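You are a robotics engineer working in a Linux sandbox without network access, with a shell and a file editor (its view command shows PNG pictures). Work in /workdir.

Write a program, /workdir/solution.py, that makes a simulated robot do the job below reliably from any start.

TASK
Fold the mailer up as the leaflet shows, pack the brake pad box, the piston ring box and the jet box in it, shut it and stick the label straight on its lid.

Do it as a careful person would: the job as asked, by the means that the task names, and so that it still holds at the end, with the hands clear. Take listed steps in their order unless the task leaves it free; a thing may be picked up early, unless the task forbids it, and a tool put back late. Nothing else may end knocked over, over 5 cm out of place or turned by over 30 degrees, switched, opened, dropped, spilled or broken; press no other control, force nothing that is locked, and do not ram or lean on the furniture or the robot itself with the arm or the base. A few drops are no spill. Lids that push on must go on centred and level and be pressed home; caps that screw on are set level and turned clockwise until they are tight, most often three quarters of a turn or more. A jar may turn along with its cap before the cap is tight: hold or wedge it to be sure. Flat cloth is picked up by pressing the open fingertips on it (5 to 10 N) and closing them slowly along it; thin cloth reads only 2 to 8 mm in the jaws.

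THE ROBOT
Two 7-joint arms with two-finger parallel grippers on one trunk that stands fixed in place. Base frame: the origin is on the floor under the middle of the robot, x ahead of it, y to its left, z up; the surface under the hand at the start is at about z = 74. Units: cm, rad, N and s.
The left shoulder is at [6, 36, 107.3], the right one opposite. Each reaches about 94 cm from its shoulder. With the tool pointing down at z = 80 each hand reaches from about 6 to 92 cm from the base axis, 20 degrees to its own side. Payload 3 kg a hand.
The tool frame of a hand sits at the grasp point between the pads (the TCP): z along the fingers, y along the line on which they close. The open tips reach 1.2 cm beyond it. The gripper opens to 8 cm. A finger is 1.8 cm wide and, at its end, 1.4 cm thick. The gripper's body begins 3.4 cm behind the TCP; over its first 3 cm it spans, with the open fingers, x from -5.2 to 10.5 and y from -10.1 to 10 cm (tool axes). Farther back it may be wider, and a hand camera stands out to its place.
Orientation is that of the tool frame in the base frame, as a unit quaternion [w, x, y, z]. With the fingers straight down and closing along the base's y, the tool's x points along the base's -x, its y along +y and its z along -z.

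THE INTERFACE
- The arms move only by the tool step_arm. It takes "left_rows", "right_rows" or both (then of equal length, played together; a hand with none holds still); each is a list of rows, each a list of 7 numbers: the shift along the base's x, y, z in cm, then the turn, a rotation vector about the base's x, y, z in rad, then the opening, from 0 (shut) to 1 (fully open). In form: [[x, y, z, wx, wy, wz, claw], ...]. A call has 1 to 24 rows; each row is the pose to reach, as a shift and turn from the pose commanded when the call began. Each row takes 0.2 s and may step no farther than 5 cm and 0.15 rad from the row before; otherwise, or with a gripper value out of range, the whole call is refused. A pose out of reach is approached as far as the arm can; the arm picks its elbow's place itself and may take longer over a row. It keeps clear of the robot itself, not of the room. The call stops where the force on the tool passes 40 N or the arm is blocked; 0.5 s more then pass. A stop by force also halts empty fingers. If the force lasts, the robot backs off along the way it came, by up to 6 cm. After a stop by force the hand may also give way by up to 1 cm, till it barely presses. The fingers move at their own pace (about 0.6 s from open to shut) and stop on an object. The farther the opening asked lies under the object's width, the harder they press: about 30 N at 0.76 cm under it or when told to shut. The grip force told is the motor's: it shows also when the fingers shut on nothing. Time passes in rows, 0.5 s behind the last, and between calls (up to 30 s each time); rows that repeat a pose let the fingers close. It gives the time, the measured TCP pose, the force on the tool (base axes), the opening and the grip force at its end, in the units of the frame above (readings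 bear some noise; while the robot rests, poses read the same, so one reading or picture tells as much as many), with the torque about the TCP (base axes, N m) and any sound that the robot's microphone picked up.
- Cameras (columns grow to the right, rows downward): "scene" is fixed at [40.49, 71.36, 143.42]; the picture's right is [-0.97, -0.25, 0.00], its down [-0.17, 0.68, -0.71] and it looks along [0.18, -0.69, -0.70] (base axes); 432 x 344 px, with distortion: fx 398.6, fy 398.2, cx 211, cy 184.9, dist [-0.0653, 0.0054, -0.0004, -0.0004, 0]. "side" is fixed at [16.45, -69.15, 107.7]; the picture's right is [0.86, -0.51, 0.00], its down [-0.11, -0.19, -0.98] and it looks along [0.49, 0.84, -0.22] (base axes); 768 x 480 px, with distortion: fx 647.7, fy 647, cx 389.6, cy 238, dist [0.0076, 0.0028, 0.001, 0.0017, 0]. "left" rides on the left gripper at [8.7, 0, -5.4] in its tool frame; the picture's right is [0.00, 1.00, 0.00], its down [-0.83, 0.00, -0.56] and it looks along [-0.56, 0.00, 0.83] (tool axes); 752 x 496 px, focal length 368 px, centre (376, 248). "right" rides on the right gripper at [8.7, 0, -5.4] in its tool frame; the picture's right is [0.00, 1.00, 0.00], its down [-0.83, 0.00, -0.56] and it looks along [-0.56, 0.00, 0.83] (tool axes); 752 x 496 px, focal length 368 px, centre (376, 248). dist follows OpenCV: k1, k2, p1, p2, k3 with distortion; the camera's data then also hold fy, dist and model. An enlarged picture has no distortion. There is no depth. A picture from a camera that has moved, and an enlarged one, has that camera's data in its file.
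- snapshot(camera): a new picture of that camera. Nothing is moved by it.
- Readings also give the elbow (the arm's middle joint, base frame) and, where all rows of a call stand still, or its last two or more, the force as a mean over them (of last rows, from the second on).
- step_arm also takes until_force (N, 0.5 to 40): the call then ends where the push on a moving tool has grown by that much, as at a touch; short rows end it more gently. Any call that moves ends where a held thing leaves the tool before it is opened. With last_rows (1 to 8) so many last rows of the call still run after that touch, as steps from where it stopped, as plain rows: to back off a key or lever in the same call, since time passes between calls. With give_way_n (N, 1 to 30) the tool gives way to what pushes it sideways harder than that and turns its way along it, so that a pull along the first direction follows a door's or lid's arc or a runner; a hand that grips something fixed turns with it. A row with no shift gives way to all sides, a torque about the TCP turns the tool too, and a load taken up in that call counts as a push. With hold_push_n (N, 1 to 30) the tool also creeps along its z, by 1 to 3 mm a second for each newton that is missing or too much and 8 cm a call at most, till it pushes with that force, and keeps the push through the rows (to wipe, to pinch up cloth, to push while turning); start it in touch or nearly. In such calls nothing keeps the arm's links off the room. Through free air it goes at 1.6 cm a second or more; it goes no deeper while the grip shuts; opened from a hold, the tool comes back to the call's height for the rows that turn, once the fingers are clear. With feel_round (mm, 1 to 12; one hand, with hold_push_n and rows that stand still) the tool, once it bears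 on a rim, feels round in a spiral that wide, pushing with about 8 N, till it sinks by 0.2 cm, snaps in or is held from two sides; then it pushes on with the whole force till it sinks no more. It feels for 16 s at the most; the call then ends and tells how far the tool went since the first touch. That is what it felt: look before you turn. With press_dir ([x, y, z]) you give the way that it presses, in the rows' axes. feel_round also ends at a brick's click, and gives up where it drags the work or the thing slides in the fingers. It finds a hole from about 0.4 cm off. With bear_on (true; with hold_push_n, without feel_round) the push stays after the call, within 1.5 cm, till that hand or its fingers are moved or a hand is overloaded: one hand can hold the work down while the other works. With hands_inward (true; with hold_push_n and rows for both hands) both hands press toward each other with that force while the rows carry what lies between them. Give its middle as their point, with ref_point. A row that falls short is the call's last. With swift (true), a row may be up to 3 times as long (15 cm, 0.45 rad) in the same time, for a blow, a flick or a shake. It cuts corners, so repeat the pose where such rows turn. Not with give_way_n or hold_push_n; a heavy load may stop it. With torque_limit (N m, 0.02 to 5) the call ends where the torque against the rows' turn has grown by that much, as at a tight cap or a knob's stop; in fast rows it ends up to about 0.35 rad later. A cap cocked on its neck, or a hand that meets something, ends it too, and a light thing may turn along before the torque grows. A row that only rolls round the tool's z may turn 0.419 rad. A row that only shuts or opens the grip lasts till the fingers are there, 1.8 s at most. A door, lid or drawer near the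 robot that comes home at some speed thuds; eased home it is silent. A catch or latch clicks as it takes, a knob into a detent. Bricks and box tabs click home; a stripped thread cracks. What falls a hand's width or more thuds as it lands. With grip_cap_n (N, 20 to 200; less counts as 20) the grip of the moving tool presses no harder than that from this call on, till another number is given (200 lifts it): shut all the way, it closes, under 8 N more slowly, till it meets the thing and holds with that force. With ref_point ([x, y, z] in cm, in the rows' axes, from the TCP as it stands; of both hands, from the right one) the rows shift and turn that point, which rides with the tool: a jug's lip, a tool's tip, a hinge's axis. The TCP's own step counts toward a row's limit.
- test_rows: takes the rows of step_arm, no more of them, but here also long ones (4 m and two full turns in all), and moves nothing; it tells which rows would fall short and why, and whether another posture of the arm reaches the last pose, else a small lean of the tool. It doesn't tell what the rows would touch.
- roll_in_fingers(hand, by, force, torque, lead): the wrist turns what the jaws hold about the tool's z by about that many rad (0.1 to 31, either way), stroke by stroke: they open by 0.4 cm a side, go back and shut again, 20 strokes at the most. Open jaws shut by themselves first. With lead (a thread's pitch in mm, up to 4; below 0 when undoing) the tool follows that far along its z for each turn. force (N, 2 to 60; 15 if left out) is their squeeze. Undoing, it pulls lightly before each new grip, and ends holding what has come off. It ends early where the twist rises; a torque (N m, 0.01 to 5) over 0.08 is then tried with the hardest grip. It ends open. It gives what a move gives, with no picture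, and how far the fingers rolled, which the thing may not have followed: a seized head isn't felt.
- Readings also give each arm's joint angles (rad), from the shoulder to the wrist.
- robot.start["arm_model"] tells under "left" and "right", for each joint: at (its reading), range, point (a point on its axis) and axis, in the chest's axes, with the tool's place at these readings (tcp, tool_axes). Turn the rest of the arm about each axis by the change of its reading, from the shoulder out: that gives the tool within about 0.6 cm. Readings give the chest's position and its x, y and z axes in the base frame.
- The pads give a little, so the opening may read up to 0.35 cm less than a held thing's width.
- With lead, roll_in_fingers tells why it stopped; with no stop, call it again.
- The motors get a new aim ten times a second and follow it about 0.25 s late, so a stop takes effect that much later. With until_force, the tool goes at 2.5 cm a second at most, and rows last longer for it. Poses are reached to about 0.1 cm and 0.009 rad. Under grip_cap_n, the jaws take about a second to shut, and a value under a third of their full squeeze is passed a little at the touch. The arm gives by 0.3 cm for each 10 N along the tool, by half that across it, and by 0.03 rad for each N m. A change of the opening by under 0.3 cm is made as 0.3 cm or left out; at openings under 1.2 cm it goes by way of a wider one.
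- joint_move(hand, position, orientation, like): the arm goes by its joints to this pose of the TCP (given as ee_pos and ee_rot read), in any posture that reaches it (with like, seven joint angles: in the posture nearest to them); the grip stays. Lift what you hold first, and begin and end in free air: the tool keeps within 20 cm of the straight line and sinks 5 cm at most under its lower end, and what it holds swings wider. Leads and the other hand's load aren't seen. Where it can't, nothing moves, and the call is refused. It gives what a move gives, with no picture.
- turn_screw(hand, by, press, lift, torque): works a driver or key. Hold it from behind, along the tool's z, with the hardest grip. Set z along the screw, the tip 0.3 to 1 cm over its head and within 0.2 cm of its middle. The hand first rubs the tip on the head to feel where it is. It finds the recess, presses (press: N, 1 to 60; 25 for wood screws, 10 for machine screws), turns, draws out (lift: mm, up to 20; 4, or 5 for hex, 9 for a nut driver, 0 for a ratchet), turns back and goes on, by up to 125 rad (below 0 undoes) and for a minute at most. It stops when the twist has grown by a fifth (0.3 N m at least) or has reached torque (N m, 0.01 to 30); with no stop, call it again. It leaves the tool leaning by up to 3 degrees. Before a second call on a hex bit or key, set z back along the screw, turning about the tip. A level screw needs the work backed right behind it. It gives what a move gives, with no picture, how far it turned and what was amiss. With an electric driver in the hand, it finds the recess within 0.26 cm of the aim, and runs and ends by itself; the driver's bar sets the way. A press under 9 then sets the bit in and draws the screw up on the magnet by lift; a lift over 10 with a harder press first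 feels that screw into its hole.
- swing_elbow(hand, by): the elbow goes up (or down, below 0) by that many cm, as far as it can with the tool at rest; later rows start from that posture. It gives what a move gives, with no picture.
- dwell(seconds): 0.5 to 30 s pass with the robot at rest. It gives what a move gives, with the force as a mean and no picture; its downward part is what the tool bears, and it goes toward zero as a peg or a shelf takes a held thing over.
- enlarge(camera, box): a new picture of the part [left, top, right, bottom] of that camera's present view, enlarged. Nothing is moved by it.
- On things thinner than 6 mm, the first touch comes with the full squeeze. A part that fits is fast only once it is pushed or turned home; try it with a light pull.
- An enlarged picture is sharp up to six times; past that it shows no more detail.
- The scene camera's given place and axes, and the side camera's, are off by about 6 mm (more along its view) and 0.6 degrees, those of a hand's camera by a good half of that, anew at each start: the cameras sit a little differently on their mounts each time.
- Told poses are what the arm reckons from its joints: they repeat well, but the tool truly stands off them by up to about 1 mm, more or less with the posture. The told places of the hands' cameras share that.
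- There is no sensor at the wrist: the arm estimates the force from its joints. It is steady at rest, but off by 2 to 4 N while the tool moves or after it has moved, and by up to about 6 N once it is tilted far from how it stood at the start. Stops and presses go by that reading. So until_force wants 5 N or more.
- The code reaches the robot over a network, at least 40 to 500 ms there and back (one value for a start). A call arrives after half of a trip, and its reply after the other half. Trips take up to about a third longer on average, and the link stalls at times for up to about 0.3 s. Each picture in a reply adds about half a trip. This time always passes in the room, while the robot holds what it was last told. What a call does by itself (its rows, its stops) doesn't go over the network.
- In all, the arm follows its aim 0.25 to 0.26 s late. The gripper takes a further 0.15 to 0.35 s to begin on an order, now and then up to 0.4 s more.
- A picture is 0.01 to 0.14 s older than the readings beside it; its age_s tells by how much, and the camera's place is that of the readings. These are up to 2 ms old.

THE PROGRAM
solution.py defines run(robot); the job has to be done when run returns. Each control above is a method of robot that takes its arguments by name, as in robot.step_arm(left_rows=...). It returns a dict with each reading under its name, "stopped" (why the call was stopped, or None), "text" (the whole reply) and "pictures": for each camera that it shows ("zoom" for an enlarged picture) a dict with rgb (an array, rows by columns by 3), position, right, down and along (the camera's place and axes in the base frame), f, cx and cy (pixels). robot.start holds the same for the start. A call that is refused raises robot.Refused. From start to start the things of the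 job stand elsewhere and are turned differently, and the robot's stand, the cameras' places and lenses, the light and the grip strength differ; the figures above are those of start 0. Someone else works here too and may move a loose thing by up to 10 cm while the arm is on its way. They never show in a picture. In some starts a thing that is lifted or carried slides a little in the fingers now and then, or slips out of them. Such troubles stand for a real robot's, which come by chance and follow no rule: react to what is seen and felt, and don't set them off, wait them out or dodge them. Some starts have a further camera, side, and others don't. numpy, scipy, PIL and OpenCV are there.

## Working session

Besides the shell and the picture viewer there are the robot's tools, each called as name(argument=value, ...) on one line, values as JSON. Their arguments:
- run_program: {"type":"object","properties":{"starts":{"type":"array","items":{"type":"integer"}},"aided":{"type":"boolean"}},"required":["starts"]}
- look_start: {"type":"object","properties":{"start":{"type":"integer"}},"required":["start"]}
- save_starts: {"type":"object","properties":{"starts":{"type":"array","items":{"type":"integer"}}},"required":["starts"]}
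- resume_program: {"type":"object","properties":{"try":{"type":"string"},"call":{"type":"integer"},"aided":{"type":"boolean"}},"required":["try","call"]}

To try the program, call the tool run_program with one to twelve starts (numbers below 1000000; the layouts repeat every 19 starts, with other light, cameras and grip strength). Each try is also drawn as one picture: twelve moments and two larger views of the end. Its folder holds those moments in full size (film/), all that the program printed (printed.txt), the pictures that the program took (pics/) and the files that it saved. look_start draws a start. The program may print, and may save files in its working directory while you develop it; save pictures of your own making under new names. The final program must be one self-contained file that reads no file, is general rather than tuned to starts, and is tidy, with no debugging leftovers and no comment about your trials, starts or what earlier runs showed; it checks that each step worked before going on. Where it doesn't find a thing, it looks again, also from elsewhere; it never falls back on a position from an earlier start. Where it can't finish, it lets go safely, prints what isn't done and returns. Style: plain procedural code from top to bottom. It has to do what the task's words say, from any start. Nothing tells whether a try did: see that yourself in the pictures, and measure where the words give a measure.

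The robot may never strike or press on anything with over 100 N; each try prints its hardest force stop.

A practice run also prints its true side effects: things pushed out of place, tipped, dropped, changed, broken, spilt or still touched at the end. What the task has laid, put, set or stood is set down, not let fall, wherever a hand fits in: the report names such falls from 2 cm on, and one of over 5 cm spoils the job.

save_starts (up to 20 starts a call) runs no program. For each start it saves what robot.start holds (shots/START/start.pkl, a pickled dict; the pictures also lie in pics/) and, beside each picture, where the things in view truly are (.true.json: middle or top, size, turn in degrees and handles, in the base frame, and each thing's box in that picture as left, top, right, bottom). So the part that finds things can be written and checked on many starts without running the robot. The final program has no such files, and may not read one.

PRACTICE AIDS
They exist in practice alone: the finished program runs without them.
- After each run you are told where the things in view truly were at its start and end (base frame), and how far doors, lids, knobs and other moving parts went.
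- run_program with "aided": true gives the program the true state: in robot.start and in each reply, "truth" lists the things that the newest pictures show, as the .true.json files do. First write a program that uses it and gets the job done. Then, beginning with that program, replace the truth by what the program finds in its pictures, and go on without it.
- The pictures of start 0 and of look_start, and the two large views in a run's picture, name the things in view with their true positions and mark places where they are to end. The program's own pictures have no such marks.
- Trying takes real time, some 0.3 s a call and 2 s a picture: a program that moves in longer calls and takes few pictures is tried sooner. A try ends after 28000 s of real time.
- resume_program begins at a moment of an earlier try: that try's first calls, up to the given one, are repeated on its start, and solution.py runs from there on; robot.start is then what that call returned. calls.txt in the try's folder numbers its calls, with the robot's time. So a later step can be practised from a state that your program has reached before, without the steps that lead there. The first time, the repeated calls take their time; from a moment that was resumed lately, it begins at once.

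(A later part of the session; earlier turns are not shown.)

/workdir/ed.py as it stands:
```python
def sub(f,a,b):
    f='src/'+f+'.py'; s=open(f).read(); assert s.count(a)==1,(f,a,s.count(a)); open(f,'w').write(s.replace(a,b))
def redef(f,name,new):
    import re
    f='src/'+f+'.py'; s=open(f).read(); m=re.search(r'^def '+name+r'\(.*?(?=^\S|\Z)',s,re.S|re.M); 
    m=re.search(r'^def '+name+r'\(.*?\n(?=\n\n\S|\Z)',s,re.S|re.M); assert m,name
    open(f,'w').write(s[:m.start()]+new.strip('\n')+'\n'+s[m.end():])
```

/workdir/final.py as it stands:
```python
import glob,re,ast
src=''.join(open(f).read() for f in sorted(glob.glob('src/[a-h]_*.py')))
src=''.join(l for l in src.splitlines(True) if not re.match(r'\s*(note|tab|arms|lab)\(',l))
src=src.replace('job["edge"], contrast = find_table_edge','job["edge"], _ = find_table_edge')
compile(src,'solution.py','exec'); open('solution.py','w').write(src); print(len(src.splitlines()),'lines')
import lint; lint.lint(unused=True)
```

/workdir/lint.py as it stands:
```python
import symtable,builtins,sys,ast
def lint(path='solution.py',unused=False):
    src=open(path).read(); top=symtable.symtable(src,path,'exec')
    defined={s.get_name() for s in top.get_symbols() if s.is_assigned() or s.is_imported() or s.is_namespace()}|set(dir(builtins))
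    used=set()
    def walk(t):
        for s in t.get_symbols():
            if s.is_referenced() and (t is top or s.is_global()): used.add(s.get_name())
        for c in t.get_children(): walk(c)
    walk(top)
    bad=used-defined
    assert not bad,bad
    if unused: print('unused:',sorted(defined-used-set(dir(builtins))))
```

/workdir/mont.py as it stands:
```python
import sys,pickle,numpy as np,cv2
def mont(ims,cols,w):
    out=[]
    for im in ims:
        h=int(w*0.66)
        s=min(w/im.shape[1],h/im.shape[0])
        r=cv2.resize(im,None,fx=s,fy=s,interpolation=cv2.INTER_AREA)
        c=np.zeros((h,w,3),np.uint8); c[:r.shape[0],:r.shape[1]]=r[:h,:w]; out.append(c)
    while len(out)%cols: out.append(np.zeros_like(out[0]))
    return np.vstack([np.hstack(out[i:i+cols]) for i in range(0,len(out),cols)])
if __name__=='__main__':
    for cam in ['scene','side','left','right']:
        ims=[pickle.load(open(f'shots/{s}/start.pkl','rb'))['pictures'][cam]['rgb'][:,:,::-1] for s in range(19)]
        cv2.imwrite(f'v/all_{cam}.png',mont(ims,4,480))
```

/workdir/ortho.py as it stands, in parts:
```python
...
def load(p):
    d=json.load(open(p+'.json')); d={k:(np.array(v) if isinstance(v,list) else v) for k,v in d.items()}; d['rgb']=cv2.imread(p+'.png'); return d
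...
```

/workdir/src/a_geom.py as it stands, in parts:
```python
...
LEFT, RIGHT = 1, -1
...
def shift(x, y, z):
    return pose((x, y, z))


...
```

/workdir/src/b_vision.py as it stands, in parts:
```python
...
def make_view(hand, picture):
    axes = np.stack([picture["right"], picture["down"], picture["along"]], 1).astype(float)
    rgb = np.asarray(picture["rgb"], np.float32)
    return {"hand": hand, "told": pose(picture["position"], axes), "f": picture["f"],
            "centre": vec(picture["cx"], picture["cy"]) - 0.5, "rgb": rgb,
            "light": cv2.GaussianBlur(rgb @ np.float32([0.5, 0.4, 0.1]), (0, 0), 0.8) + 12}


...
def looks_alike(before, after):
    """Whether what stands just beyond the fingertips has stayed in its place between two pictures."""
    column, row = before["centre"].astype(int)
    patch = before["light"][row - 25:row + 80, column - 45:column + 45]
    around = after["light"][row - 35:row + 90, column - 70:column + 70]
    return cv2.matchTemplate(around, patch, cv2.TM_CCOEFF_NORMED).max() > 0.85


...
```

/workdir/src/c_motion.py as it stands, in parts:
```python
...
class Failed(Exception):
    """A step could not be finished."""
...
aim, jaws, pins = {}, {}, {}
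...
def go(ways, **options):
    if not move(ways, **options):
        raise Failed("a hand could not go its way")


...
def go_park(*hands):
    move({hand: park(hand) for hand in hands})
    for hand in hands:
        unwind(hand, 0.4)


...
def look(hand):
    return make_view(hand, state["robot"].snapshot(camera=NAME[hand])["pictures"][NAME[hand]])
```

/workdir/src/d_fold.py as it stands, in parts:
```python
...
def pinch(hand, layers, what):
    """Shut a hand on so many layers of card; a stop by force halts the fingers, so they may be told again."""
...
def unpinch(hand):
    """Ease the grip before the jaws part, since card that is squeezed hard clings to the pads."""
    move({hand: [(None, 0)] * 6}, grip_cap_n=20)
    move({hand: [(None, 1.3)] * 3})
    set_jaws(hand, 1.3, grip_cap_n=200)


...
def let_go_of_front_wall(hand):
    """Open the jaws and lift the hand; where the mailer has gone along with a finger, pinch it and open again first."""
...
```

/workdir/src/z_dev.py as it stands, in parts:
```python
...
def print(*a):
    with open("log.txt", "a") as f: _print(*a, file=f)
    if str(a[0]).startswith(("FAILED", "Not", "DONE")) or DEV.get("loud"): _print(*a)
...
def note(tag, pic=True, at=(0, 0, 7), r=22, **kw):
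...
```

View /workdir/v/a.png

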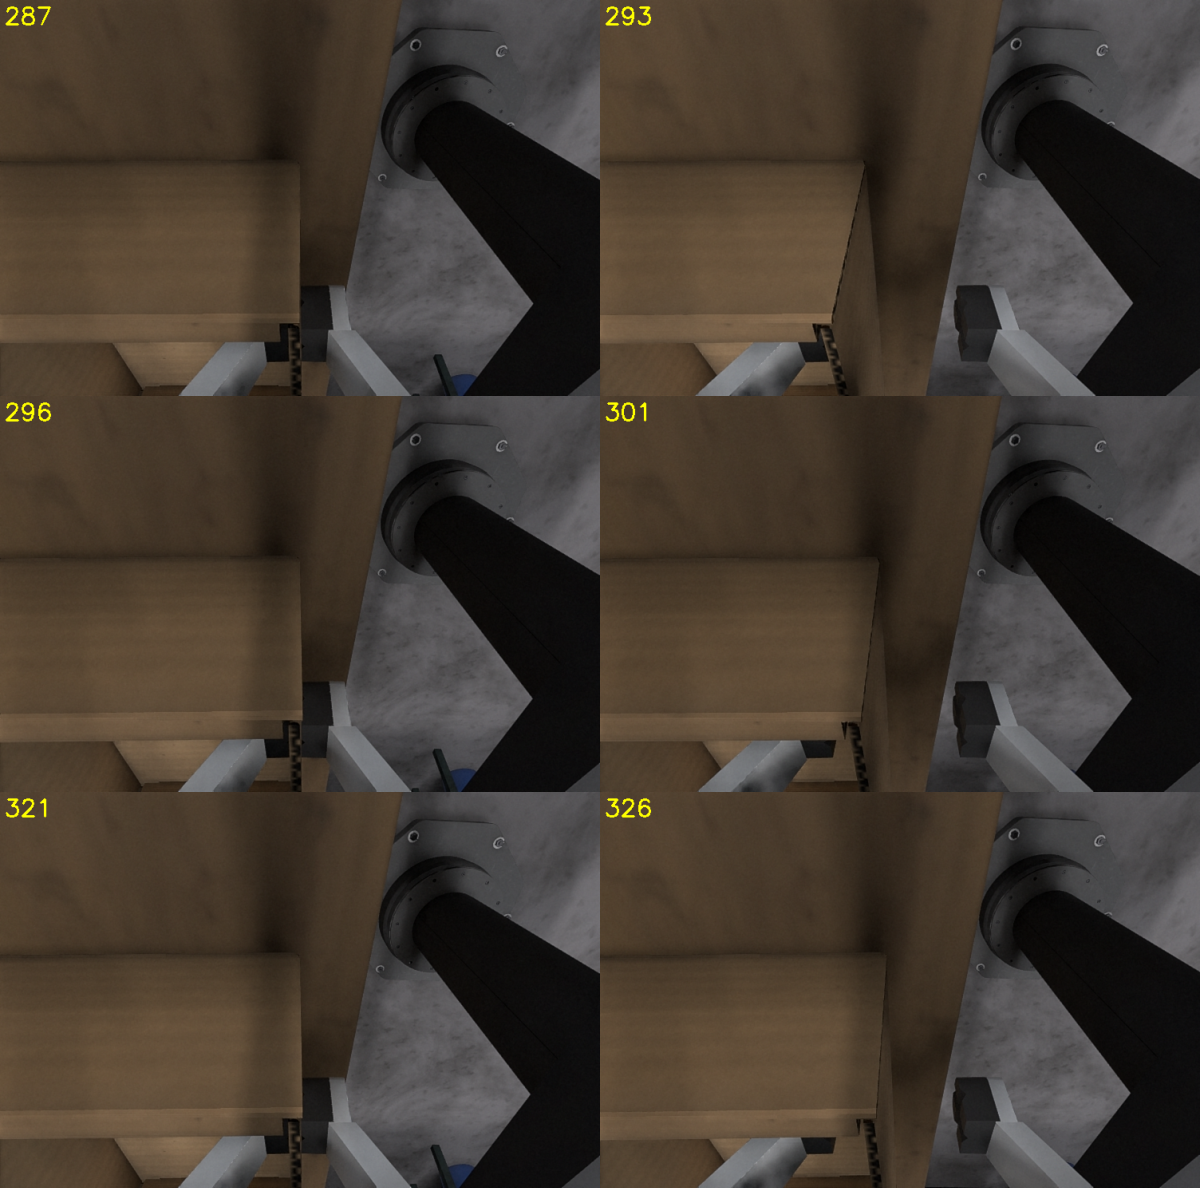

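```bash
cd /workdir && cat > probe_cling.py <<'EOF'
import numpy as np, cv2
def run(robot):
    for k, w in enumerate((None, 5.0, 6.0)):
        if w: robot.step_arm(right_rows=[[0, 0, 0, 0, 0, 0, w / 8]] * 3)
        o = robot.snapshot(camera="right")
        cv2.imwrite("c%d.png" % k, o["pictures"]["right"]["rgb"][:, :, ::-1])
        print(w, [t["centre"] for t in o.get("truth", []) if t["name"] in ("mailer", "mailer front wall")])
EOF
cp probe_cling.py solution.py
```

```text
(no output)
```

resume_program(try="141_start179", call=247, aided=true)

```text
start 179: the program ran to its end; ended at 690 s after 5 calls; force stops 0; side effects: none; picture: runs/142_start179/film.png
truly, at the start (base frame, cm): mailer middle [45.6, -2.4, 74.1], turned -100.0 degrees; brake pad box middle [70.9, 18.4, 74.9], turned -85.0 degrees; mailer inside top [45.9, -2.5, 74.3], turned -100.0 degrees; piston ring box middle [78.8, 4.8, 74.8], turned 106.0 degrees; jet box middle [85.3, 19.2, 74.8], turned -116.0 degrees; label middle [68.5, -32.7, 81.5], turned -121.0 degrees; label feeder middle [72.0, -34.8, 77.7], turned -121.0 degrees; mailer right lid wing middle [62.6, -16.9, 74.1], turned to 0.0 degrees (shut 90.0, open 0.0); mailer right back ear middle [52.9, -16.1, 74.1], turned to 0.0 degrees (shut 90.0, open 0.0); mailer left inner wall middle [49.2, 18.4, 74.1], turned to 0.0 degrees (shut 90.0, open 0.0); mailer right inner wall middle [41.9, -23.2, 74.1], turned to 0.0 degrees (shut 90.0, open 0.0); mailer right wall top middle [42.6, -19.4, 74.1], turned to 0.0 degrees (shut 90.0, open 0.0); mailer left wall top middle [48.5, 14.6, 74.1], turned to 0.0 degrees (shut 90.0, open 0.0); mailer right outer wall middle [43.3, -15.6, 74.1], turned to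 0.0 degrees (shut 90.0, open 0.0); mailer lid middle [64.5, -5.7, 74.1], turned to -0.0 degrees (shut 90.0, open 0.0); mailer left back ear middle [57.1, 8.1, 74.1], turned to 0.0 degrees (shut 90.0, open 0.0)
truly, at the end (base frame, cm): mailer middle [45.7, -11.0, 74.1], turned -87.0 degrees; brake pad box middle [70.9, 18.4, 74.9], turned -85.0 degrees; mailer inside top [46.1, -11.0, 74.3], turned -87.0 degrees; piston ring box middle [78.8, 4.8, 74.8], turned 106.0 degrees; jet box middle [85.3, 19.2, 74.8], turned -116.0 degrees; label middle [68.5, -32.7, 81.5], turned -121.0 degrees; mailer right front ear middle [42.8, -20.6, 77.5], turned to 89.6 degrees (shut 90.0, open 0.0); mailer front wall middle [39.6, -11.3, 77.7], turned to 90.4 degrees (shut 90.0, open 0.0); mailer right inner wall middle [46.2, -20.1, 77.8], turned to 90.0 degrees (shut 90.0, open 0.0); mailer right wall top middle [46.2, -20.5, 81.3], turned to 89.5 degrees (shut 90.0, open 0.0); mailer right outer wall middle [46.2, -20.8, 77.7], turned to 89.6 degrees (shut 90.0, open 0.0); mailer right back ear middle [49.6, -20.3, 77.6], turned to 89.6 degrees (shut 90.0, open 0.0); mailer back wall middle [51.9, -10.7, 77.7], turned to 89.5 degrees (shut 90.0, open 0.0); mailer right lid wing middle [52.6, -22.0, 87.3], turned to -0.8 degrees (shut 90.0, open 0.0); mailer left front ear middle [41.9, -1.7, 77.5], turned to 89.9 degrees (shut 90.0, open 0.0); mailer lid middle [52.0, -10.7, 87.2], turned to -0.4 degrees (shut 90.0, open 0.0)
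truly, parts that move: mailer right lid wing turns from 90 (shut) to 0 (open) degrees: 0 at the start, -5.2 to 0.2 on the way, -0.8 at the end; mailer right back ear turns from 90 (shut) to 0 (open) degrees: 0 at the start, 0 to 172 on the way, 89.6 at the end; mailer left inner wall turns from 90 (shut) to 0 (open) degrees: 0 at the start, 0 to 109.8 on the way, 91.1 at the end; mailer right inner wall turns from 90 (shut) to 0 (open) degrees: 0 at the start, 0 to 112.2 on the way, 90 at the end; mailer right wall top turns from 90 (shut) to 0 (open) degrees: 0 at the start, -0.3 to 98.8 on the way, 89.5 at the end; mailer left wall top turns from 90 (shut) to 0 (open) degrees: 0 at the start, -0.3 to 99.2 on the way, 88.3 at the end; mailer right outer wall turns from 90 (shut) to 0 (open) degrees: 0 at the start, -0.6 to 90.6 on the way, 89.6 at the end; mailer lid turns from 90 (shut) to 0 (open) degrees: -0 at the start, -8.1 to 2.7 on the way, -0.4 at the end
None [[45.7, -11.0, 74.1], [39.6, -11.3, 77.7]]
5.0 [[45.7, -11.0, 74.1], [39.6, -11.3, 77.7]]
6.0 [[45.7, -11.0, 74.1], [39.6, -11.3, 77.7]]
```

```bash
cd /workdir && cp bak/final_141.py solution.py; sed -n 236,250p runs/141_start179/calls.txt | tr '\n' ';'
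```

```text
236 661.4 s step_arm;237 665.1 s step_arm;238 666.2 s step_arm;239 668.0 s step_arm;240 669.7 s step_arm;241 673.3 s step_arm;242 676.3 s step_arm;243 676.7 s snapshot;244 679.0 s step_arm;245 681.0 s step_arm;246 682.4 s step_arm;247 684.3 s step_arm;248 684.8 s snapshot;249 686.9 s step_arm;250 688.7 s step_arm;
```

```bash
cd /workdir && ls runs | grep start151; for r in 113; do ls runs/${r}_start151; sed -n '/^RESUME\|^STAGES/p' runs/${r}_start151/solution.py | cut -c1-150; tail -32 runs/${r}_start151/calls.txt | tr '\n' ';'; cat runs/${r}_start151/log.txt 2>/dev/null | cut -c1-200; grep -n "s_%s\|s_{" -B6 -A16 runs/${r}_start151/solution.py | cut -c1-150 | head -50; done; python3 t_alike.py 2>&1 | head -4
```

```text
108_start151
109_start151
110_start151
112_start151
113_start151
114_start151
118_start151
calls.txt
ck_348.pkl
ck_349.pkl
ck_352.pkl
ck_356.pkl
ck_357.pkl
ck_360.pkl
ck_364.pkl
ck_365.pkl
ck_368.pkl
ck_372.pkl
ck_373.pkl
ck_376.pkl
ck_adopt0.pkl
ck_snag2.pkl
film
film.png
joints.txt
log.txt
m0.jpg
pics
printed.txt
s_a.pkl
s_b.pkl
s_c0.pkl
s_c1.pkl
s_c2.pkl
s_d0.pkl
s_d1.pkl
s_d2.pkl
solution.py
STAGES=['adopt(0)', 'snag2']
RESUME='eJxrYJk6mYMBDGqnaPQw5k3xjWTsYUlOzC2eAhJgKc5MSQWzOAryizNLMvPzpvSI5ZXmFlTqxSfnF6Xq5ZbmlGQmFhUlVk7p4YkvSk3OzysuKSpNLpkyeUoPK1jllB72vBSIkslTvBlapz
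236 613.6 s dwell;237 613.8 s snapshot;238 614.1 s enlarge;239 614.3 s enlarge;240 614.6 s snapshot;241 616.6 s step_arm;242 616.8 s enlarge;243 617.0 s snapshot;244 618.8 s step_arm;245 620.2 s step_arm;246 620.4 s enlarge;247 620.7 s enlarge;248 620.9 s snapshot;249 622.7 s step_arm;250 623.0 s enlarge;251 623.2 s snapshot;252 625.0 s step_arm;253 626.5 s step_arm;254 626.6 s enlarge;255 626.9 s enlarge;256 627.2 s snapshot;257 629.6 s step_arm;258 629.7 s enlarge;259 630.0 s snapshot;260 631.7 s step_arm;261 633.2 s step_arm;262 633.4 s enlarge;263 633.6 s enlarge;264 633.9 s snapshot;265 635.6 s step_arm;266 635.8 s enlarge;267 636.0 s snapshot;[348] adopted: B=90 Li=90 Lt=89 Ri=90 Rt=89 M=[-0.   0.   0.2  0.   0. ] | L[1 0 1] 7.96 R[1 0 0] 0.26
[349] a: B=90 Li=90 Lt=89 Ri=90 Rt=89 M=[-0.   0.   0.2  0.   0. ] | L[1 0 1] 7.96 R[1 0 0] 0.26
[352] b: B=90 Li=90 Lt=89 Ri=90 Rt=89 M=[-0.   0.   0.1  0.   0. ] | L[1 0 1] 7.96 R[1 0 0] 3.95
[356] pinch x: B=90 F=91 Li=90 Lt=89 Ri=90 Rt=89 M=[0.  0.1 0.2 0.  0. ] | L[1 0 1] 7.96 R[1 0 0] 0.26
[357] c0: B=90 F=91 Li=90 Lt=89 Ri=90 Rt=89 M=[0.  0.1 0.2 0.  0. ] | L[1 0 1] 7.96 R[1 0 0] 0.26
[360] d0: B=90 F=91 Li=90 Lt=89 Ri=90 Rt=89 M=[1.7 0.1 0.2 0.  0. ] | L[1 0 1] 7.96 R[1 0 0] 3.95
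[364] pinch x: B=90 Li=90 Lt=89 Ri=90 Rt=89 M=[0.  0.1 0.2 0.  0. ] | L[1 0 1] 7.96 R[ 1 -1  0] 0.29
[365] c1: B=90 Li=90 Lt=89 Ri=90 Rt=89 M=[0.  0.1 0.2 0.  0. ] | L[1 0 1] 7.96 R[ 1 -1  0] 0.29
[368] d1: B=90 Li=90 Lt=89 Ri=90 Rt=89 M=[0.  0.1 0.1 0.  0. ] | L[1 0 1] 7.96 R[ 0 -1  0] 3.98
[372] pinch x: B=90 Li=90 Lt=89 Ri=90 Rt=89 M=[0.  0.1 0.2 0.  0. ] | L[1 0 1] 7.96 R[ 0 -1  0] 0.26
[373] c2: B=90 Li=90 Lt=89 Ri=90 Rt=89 M=[0.  0.1 0.2 0.  0. ] | L[1 0 1] 7.96 R[ 0 -1  0] 0.26
[376] d2: B=90 Li=90 Lt=89 Ri=90 Rt=89 M=[0.  0.1 0.1 0.  0. ] | L[1 0 1] 7.96 R[0 0 0] 3.95
DONE 377
1889-
1890-
1891-def snag2():
1892-    def keep(tag):
1893-        note(tag, pic=False)
1894-        p = state["robot"].snapshot(camera="right")["pictures"]["right"]
1895:        pickle.dump((p, job["box"], dict(mount)), open("s_%s.pkl" % tag, "wb"))
1896-    keep("a")
1897-    go({RIGHT: [(None, 1.5), (None, 4), (None, 4)]}); keep("b")
1898-    for k in range(3):
1899-        go({RIGHT: [(None, 1.3)] * 3})
1900-        pinch(RIGHT, 1, "x"); keep("c%d" % k)
1901-        go({RIGHT: [(None, 1.5), (None, 4), (None, 4)]}); keep("d%d" % k)
1902-
1903-
1904-# ---------------------------------------------------------------- dev only
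1905-import pickle, base64, zlib, traceback
1906-np.set_printoptions(precision=1, suppress=True, linewidth=200)
1907-_print = print
1908-def print(*a):
1909-    with open("log.txt", "a") as f: _print(*a, file=f)
1910-    if str(a[0]).startswith(("FAILED", "Not", "DONE")) or DEV.get("loud"): _print(*a)
1911-DEV = {"n": 0, "ims": [], "cams": {}}
a b 0.9961658
c0 d0 -0.15016185
c1 d1 0.9973651
c2 d2 0.99513537
```

```bash
cd /workdir && cp probe_cling.py solution.py
```

```text
(no output)
```

resume_program(try="113_start151", call=249, aided=true)

```text
start 151: the program ran to its end; ended at 627 s after 5 calls; force stops 0; side effects: none; picture: runs/143_start151/film.png
truly, at the start (base frame, cm): mailer middle [36.3, -1.9, 74.1], turned -100.0 degrees; brake pad box middle [52.8, 22.4, 74.9], turned -3.0 degrees; mailer inside top [36.7, -1.9, 74.3], turned -100.0 degrees; piston ring box middle [65.9, 21.7, 74.8], turned -139.0 degrees; jet box middle [59.7, 13.0, 74.8], turned -101.0 degrees; label middle [51.9, -28.8, 81.5], turned -112.0 degrees; mailer right lid wing middle [53.3, -16.4, 74.1], turned to 0.0 degrees (shut 90.0, open 0.0); mailer right back ear middle [43.6, -15.6, 74.1], turned to 0.0 degrees (shut 90.0, open 0.0); label feeder middle [55.6, -30.3, 77.7], turned -112.0 degrees; mailer lid middle [55.2, -5.2, 74.1], turned to -0.0 degrees (shut 90.0, open 0.0); mailer back wall middle [45.9, -3.6, 74.1], turned to -0.0 degrees (shut 90.0, open 0.0); mailer right outer wall middle [34.0, -15.1, 74.1], turned to 0.0 degrees (shut 90.0, open 0.0); mailer right wall top middle [33.3, -18.9, 74.1], turned to 0.0 degrees (shut 90.0, open 0.0); mailer tuck flap middle [64.3, -6.8, 74.1], turned to -0.0 degrees (shut 90.0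, open 0.0); mailer right inner wall middle [32.6, -22.7, 74.1], turned to 0.0 degrees (shut 90.0, open 0.0); mailer left inner wall middle [39.9, 18.9, 74.1], turned to 0.0 degrees (shut 90.0, open 0.0)
truly, at the end (base frame, cm): mailer middle [41.4, -9.5, 74.1], turned -86.0 degrees; brake pad box middle [52.8, 22.4, 74.9], turned -3.0 degrees; mailer inside top [41.8, -9.5, 74.3], turned -86.0 degrees; piston ring box middle [65.9, 21.7, 74.8], turned -139.0 degrees; jet box middle [59.7, 13.0, 74.8], turned -101.0 degrees; label middle [51.9, -28.8, 81.5], turned -112.0 degrees; mailer right front ear middle [38.7, -19.2, 77.5], turned to 89.9 degrees (shut 90.0, open 0.0); mailer front wall middle [35.3, -9.9, 77.7], turned to 91.0 degrees (shut 90.0, open 0.0); mailer right inner wall middle [41.9, -18.7, 77.8], turned to 90.4 degrees (shut 90.0, open 0.0); mailer right wall top middle [42.0, -19.0, 81.3], turned to 89.1 degrees (shut 90.0, open 0.0); mailer right outer wall middle [42.0, -19.4, 77.7], turned to 89.6 degrees (shut 90.0, open 0.0); mailer right back ear middle [45.4, -18.8, 77.6], turned to 89.6 degrees (shut 90.0, open 0.0); mailer back wall middle [47.5, -9.1, 77.7], turned to 89.6 degrees (shut 90.0, open 0.0); mailer left front ear middle [37.4, -0.3, 77.5], turned to 90.0 degrees (shut 90.0, open 0.0); mailer right lid wing middle [48.4, -20.5, 87.3], turned to -0.8 degrees (shut 90.0, open 0.0); mailer lid middle [47.6, -9.1, 87.2], turned to -0.5 degrees (shut 90.0, open 0.0)
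truly, parts that move: mailer right lid wing turns from 90 (shut) to 0 (open) degrees: 0 at the start, -5.4 to 0.1 on the way, -0.8 at the end; mailer right back ear turns from 90 (shut) to 0 (open) degrees: 0 at the start, 0 to 172 on the way, 89.6 at the end; mailer lid turns from 90 (shut) to 0 (open) degrees: -0 at the start, -7.8 to 2.9 on the way, -0.5 at the end; mailer back wall turns from 90 (shut) to 0 (open) degrees: -0 at the start, -0 to 133.6 on the way, 89.6 at the end; mailer right outer wall turns from 90 (shut) to 0 (open) degrees: 0 at the start, -0.7 to 90.5 on the way, 89.6 at the end; mailer right wall top turns from 90 (shut) to 0 (open) degrees: 0 at the start, -0.3 to 99.1 on the way, 89.1 at the end; mailer tuck flap turns from 90 (shut) to 0 (open) degrees: -0 at the start, -0 to 0.1 on the way, 0 at the end; mailer right inner wall turns from 90 (shut) to 0 (open) degrees: 0 at the start, 0 to 110 on the way, 90.4 at the end
None [[40.4, -9.6, 74.2], [34.3, -10.0, 77.7]]
5.0 [[40.9, -9.6, 74.2], [34.8, -10.0, 77.7]]
6.0 [[41.4, -9.5, 74.1], [35.3, -9.9, 77.7]]
```

```bash
cd /workdir && cp bak/final_141.py solution.py; python3 - <<'EOF'
from mont import *
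import cv2, glob
ims=[cv2.imread(f)[130:496,150:620] for r in ('142','143') for f in sorted(glob.glob('runs/%s_start*/c?.png'%r))]
cv2.imwrite('v/a.png',mont(ims,3,420))
EOF
```

```text
(no output)
```

View /workdir/v/a.png

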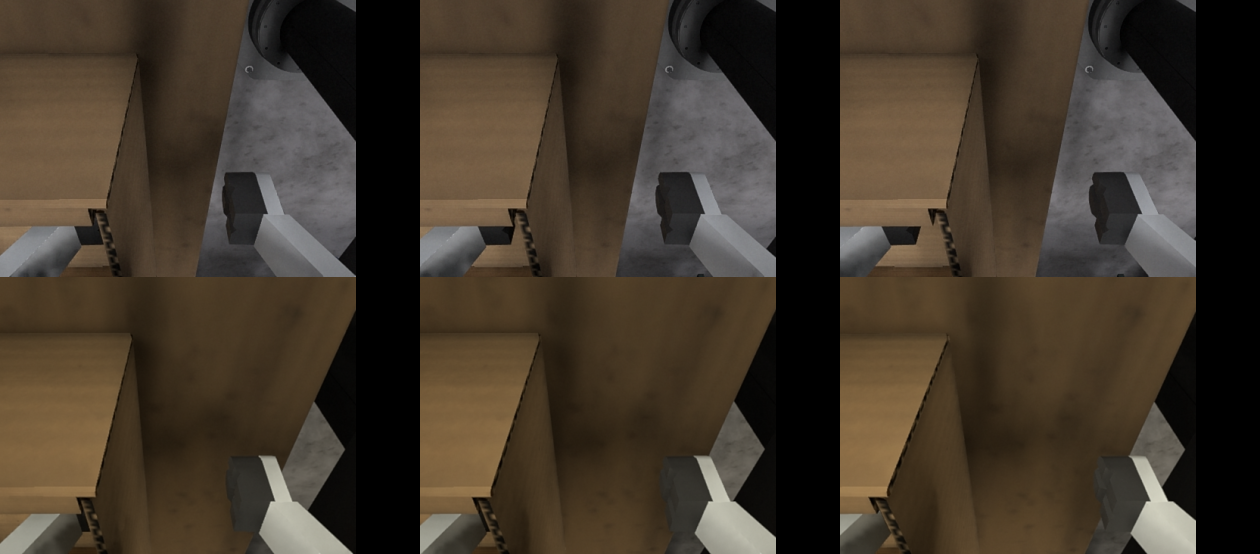

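```bash
cd /workdir && grep -n "def make_view" -A14 src/b_vision.py; cat > t_cling.py <<'EOF'
import glob, json
exec(''.join(open(f).read() for f in sorted(glob.glob('src/[a-h]_*.py'))))
J=json.load(open('runs/141_start179/pics/293_right.json'))
def V(f):
    j=dict(J); j['rgb']=cv2.imread(f)[:,:,::-1]; return make_view(RIGHT,j)
def share(a,b,t):
    column,row=a["centre"].astype(int)
    change=np.log(b["light"]/a["light"])[row-40:row+95,column-130:column+130]
    change=cv2.blur(change,(5,5))
    return (np.abs(change-np.median(change))>t).mean()
def show(tag,f,g):
    a,b=V(f),V(g); print(tag,' '.join('%.3f'%share(a,b,t) for t in (0.06,0.1,0.15)))
for r in ('142_start179','143_start151'):
    show(r+' 4-5',f'runs/{r}/c0.png',f'runs/{r}/c1.png'); show(r+' 4-6',f'runs/{r}/c0.png',f'runs/{r}/c2.png')
rows=[]
for d in sorted(glob.glob('runs/128_start*')+glob.glob('runs/141_start*')+glob.glob('runs/119_start*')):
    fs=sorted(glob.glob(d+'/pics/*_right.png'))
    P=[np.array(json.load(open(f[:-3]+'json'))['position']) for f in fs]
    out=[]
    for i in range(len(fs)-1):
        if np.linalg.norm(P[i]-P[i+1])<0.3 and P[i][2]<88: out.append('%.3f'%share(V(fs[i]),V(fs[i+1]),0.1))
    rows.append(d[-3:]+':'+'/'.join(out))
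print('  '.join(rows))
EOF
python3 t_cling.py
```

```text
10:def make_view(hand, picture):
11-    axes = np.stack([picture["right"], picture["down"], picture["along"]], 1).astype(float)
12-    rgb = np.asarray(picture["rgb"], np.float32)
13-    return {"hand": hand, "told": pose(picture["position"], axes), "f": picture["f"],
14-            "centre": vec(picture["cx"], picture["cy"]) - 0.5, "rgb": rgb,
15-            "light": cv2.GaussianBlur(rgb @ np.float32([0.5, 0.4, 0.1]), (0, 0), 0.8) + 12}
16-
17-
18-def camera_pose(view, correction=None):
19-    correction = mount[view["hand"]] if correction is None else correction
20-    return view["told"] @ pose(correction[:3], cv2.Rodrigues(correction[3:])[0])
21-
22-
23-def project(view, points, correction=None):
24-    local = apply(inverse(camera_pose(view, correction)), points)
142_start179 4-5 0.019 0.002 0.000
142_start179 4-6 0.047 0.022 0.001
143_start151 4-5 0.234 0.177 0.150
143_start151 4-6 0.372 0.301 0.257
152:0.006/0.022  153:0.009/0.005  154:0.022/0.010  155:0.015/0.002  156:0.024/0.021  157:0.014/0.020  158:0.021/0.000  159:0.003/0.001  160:0.018/0.009  161:0.003/0.002  181:0.039/0.018  182:0.007/0.004  183:0.021/0.000  184:0.040/0.011  185:0.011/0.043  186:0.000/0.001  187:0.000/0.000  188:0.031/0.009  189:0.042/0.001  190:0.014/0.004  171:0.008/0.003  172:0.002/0.000  173:0.008/0.003  174:0.004/0.035  175:0.107/0.003  176:0.014/0.003  177:0.024/0.000  178:0.011/0.002  179:0.275/0.276/0.178/0.180/0.164/0.164/0.142/0.140/0.135  180:0.001/0.016
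```

```bash
cd /workdir && cat > /tmp/e.py <<'EOF'
exec(open('ed.py').read())
import glob
f=[x for x in glob.glob('src/*.py') if 'def looks_alike' in open(x).read()][0][4:-3]
redef(f,'looks_alike','''def looks_alike(before, after):
    """Whether what stands just beyond the fingertips has stayed in its place between two pictures."""
    column, row = before["centre"].astype(int)
    change = cv2.blur(np.log(after["light"] / before["light"]), (5, 5))[row - 40:row + 95, column - 130:column + 130]
    return (np.abs(change - np.median(change)) > 0.13).mean() < 0.08
''')
redef('d_fold','let_go_of_front_wall','''def let_go_of_front_wall(hand):
    """Open the jaws and lift the hand; where the mailer keeps following a finger, pinch it and open again first."""
    for _ in range(5):
        unpinch(hand)
        go({hand: [(None, 4)] * 3})
        before = look(hand)
        go({hand: [(None, 6)] * 3})
        if looks_alike(before, look(hand)):
            break
        go({hand: [(None, 1.3)] * 3})
        pinch(hand, 1, "the front wall")
    else:
        raise Failed("the front wall clings to a finger")
    go({hand: shift(0, 0, 9) @ aim[hand]})
    go_park(LEFT, RIGHT)
''')
EOF
python3 /tmp/e.py && cat > t_cling2.py <<'EOF'
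exec(open('t_cling.py').read().split("def share")[0])
for r in ('142_start179','143_start151'): print(r, looks_alike(V(f'runs/{r}/c0.png'),V(f'runs/{r}/c2.png')))
EOF
python3 t_cling2.py; ls -d runs/*_start{8,27,46}/ck_make_room.pkl 2>/dev/null | tail -3; R=$(ls -d runs/*_start{8,27,46}/ck_make_room.pkl 2>/dev/null | sort | tail -1 | cut -d/ -f2); python3 build.py "adopt(0);let_go_of_front_wall(RIGHT);look_into_mailer(LEFT);note('seen')" $R make_room
```

```text
142_start179 True
143_start151 False
runs/076_start46/ck_make_room.pkl
runs/080_start46/ck_make_room.pkl
resume 080_start46 call 275
```

resume_program(try="141_start179", call=242, aided=true)

```text
start 179: the program ran to its end; ended at 703 s after 17 calls; force stops 0; side effects: none; picture: runs/144_start179/film.png
truly, at the start (base frame, cm): mailer middle [45.6, -2.4, 74.1], turned -100.0 degrees; brake pad box middle [70.9, 18.4, 74.9], turned -85.0 degrees; mailer inside top [45.9, -2.5, 74.3], turned -100.0 degrees; piston ring box middle [78.8, 4.8, 74.8], turned 106.0 degrees; jet box middle [85.3, 19.2, 74.8], turned -116.0 degrees; label middle [68.5, -32.7, 81.5], turned -121.0 degrees; label feeder middle [72.0, -34.8, 77.7], turned -121.0 degrees; mailer right lid wing middle [62.6, -16.9, 74.1], turned to 0.0 degrees (shut 90.0, open 0.0); mailer right back ear middle [52.9, -16.1, 74.1], turned to 0.0 degrees (shut 90.0, open 0.0); mailer left inner wall middle [49.2, 18.4, 74.1], turned to 0.0 degrees (shut 90.0, open 0.0); mailer right inner wall middle [41.9, -23.2, 74.1], turned to 0.0 degrees (shut 90.0, open 0.0); mailer right wall top middle [42.6, -19.4, 74.1], turned to 0.0 degrees (shut 90.0, open 0.0); mailer left wall top middle [48.5, 14.6, 74.1], turned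 to 0.0 degrees (shut 90.0, open 0.0); mailer right outer wall middle [43.3, -15.6, 74.1], turned to 0.0 degrees (shut 90.0, open 0.0); mailer lid middle [64.5, -5.7, 74.1], turned to -0.0 degrees (shut 90.0, open 0.0); mailer left back ear middle [57.1, 8.1, 74.1], turned to 0.0 degrees (shut 90.0, open 0.0)
truly, at the end (base frame, cm): mailer middle [45.6, -11.0, 74.1], turned -87.0 degrees; brake pad box middle [70.9, 18.4, 74.9], turned -85.0 degrees; mailer inside top [46.0, -11.0, 74.3], turned -87.0 degrees; piston ring box middle [78.8, 4.8, 74.8], turned 106.0 degrees; jet box middle [85.3, 19.2, 74.8], turned -116.0 degrees; label middle [68.5, -32.7, 81.5], turned -121.0 degrees; mailer tuck flap middle [52.1, -10.6, 96.4], turned to 0.0 degrees (shut 90.0, open 0.0); mailer lid middle [51.9, -10.6, 87.2], turned to -0.4 degrees (shut 90.0, open 0.0); mailer left lid wing middle [51.4, 0.7, 87.3], turned to -1.1 degrees (shut 90.0, open 0.0); mailer right lid wing middle [52.6, -22.0, 87.3], turned to -0.8 degrees (shut 90.0, open 0.0); mailer left wall top middle [45.1, -1.5, 81.3], turned to 88.3 degrees (shut 90.0, open 0.0); mailer right wall top middle [46.2, -20.5, 81.3], turned to 89.5 degrees (shut 90.0, open 0.0); mailer front wall middle [39.5, -11.3, 77.7], turned to 90.4 degrees (shut 90.0, open 0.0); mailer left front ear middle [41.8, -1.7, 77.5], turned to 89.9 degrees (shut 90.0, open 0.0); mailer left inner wall middle [45.2, -1.9, 77.8], turned to 91.1 degrees (shut 90.0, open 0.0); mailer left outer wall middle [45.1, -1.1, 77.7], turned to 89.6 degrees (shut 90.0, open 0.0)
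truly, parts that move: mailer right lid wing turns from 90 (shut) to 0 (open) degrees: 0 at the start, -5.2 to 0.2 on the way, -0.8 at the end; mailer right back ear turns from 90 (shut) to 0 (open) degrees: 0 at the start, 0 to 172 on the way, 89.6 at the end; mailer left inner wall turns from 90 (shut) to 0 (open) degrees: 0 at the start, 0 to 109.8 on the way, 91.1 at the end; mailer right inner wall turns from 90 (shut) to 0 (open) degrees: 0 at the start, 0 to 112.2 on the way, 90 at the end; mailer right wall top turns from 90 (shut) to 0 (open) degrees: 0 at the start, -0.3 to 98.8 on the way, 89.5 at the end; mailer left wall top turns from 90 (shut) to 0 (open) degrees: 0 at the start, -0.3 to 99.2 on the way, 88.3 at the end; mailer right outer wall turns from 90 (shut) to 0 (open) degrees: 0 at the start, -0.6 to 90.6 on the way, 89.6 at the end; mailer lid turns from 90 (shut) to 0 (open) degrees: -0 at the start, -8.1 to 2.7 on the way, -0.4 at the end
DONE 292
```

```bash
cd /workdir && sed -E 's/ (B|F|[LR](i|t|be|fe|o))=[0-9]+//g' runs/144_start179/log.txt | cut -c1-200; tail -18 runs/144_start179/calls.txt | awk '{printf "%s ", $4}'; echo; python3 final.py; awk 'length>140' solution.py | wc -l; grep -c "DEV\|note(\|truth" solution.py; diff bak/final_141.py solution.py
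```

```text
[278] adopted: M=[0.  0.  0.2 0.  0. ] | L[1 1 0] 8.00 R[ 2  1 -1] 0.23
before l j[0.78, -0.46, -0.23, 2.51, -0.12, 1.09, -0.9] e[  2  42 139] f[0 2 1] r j[0.62, -0.65, -0.61, 2.55, -0.37, 1.18, -1.36] e[ -2 -48 137] f[ 1  1 -1]
by joints l j[0.78, -0.46, -0.23, 2.5, -0.12, 1.09, -0.9] e[  2  42 139] f[0 1 0] r j[-0.03, -0.53, -0.02, 2.57, -0.01, 1.1, -1.66] e[ -3 -36 139] f[1 0 1]
[292] seen: M=[-0.1 -0.1  0.1 -0.3  0. ] | L[ 0 -1  0] 8.00 R[ 2  1 -1] 8.00
DONE 292
step_arm dwell snapshot enlarge step_arm step_arm step_arm step_arm snapshot step_arm snapshot step_arm step_arm step_arm joint_move step_arm snapshot enlarge 
1883 lines
unused: ['run']
0
0
218,220c218,219
<     patch = before["light"][row - 25:row + 80, column - 45:column + 45]
<     around = after["light"][row - 35:row + 90, column - 70:column + 70]
<     return cv2.matchTemplate(around, patch, cv2.TM_CCOEFF_NORMED).max() > 0.85
---
>     change = cv2.blur(np.log(after["light"] / before["light"]), (5, 5))[row - 40:row + 95, column - 130:column + 130]
>     return (np.abs(change - np.median(change)) > 0.13).mean() < 0.08
1213c1212
<     """Open the jaws and lift the hand; where the mailer has gone along with a finger, pinch it and open again first."""
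---
>     """Open the jaws and lift the hand; where the mailer keeps following a finger, pinch it and open again first."""
1215d1213
<         before = look(hand)
1217a1216,1217
>         before = look(hand)
>         go({hand: [(None, 6)] * 3})
```

```bash
cd /workdir && python3 final.py && cp solution.py bak/final_145.py && rm -rf bak/src_145 && cp -r src bak/src_145 && grep -c "DEV\|note(\|truth\|open(" solution.py; ls runs | tail -3
```

```text
1883 lines
unused: ['run']
0
142_start179
143_start151
144_start179
```

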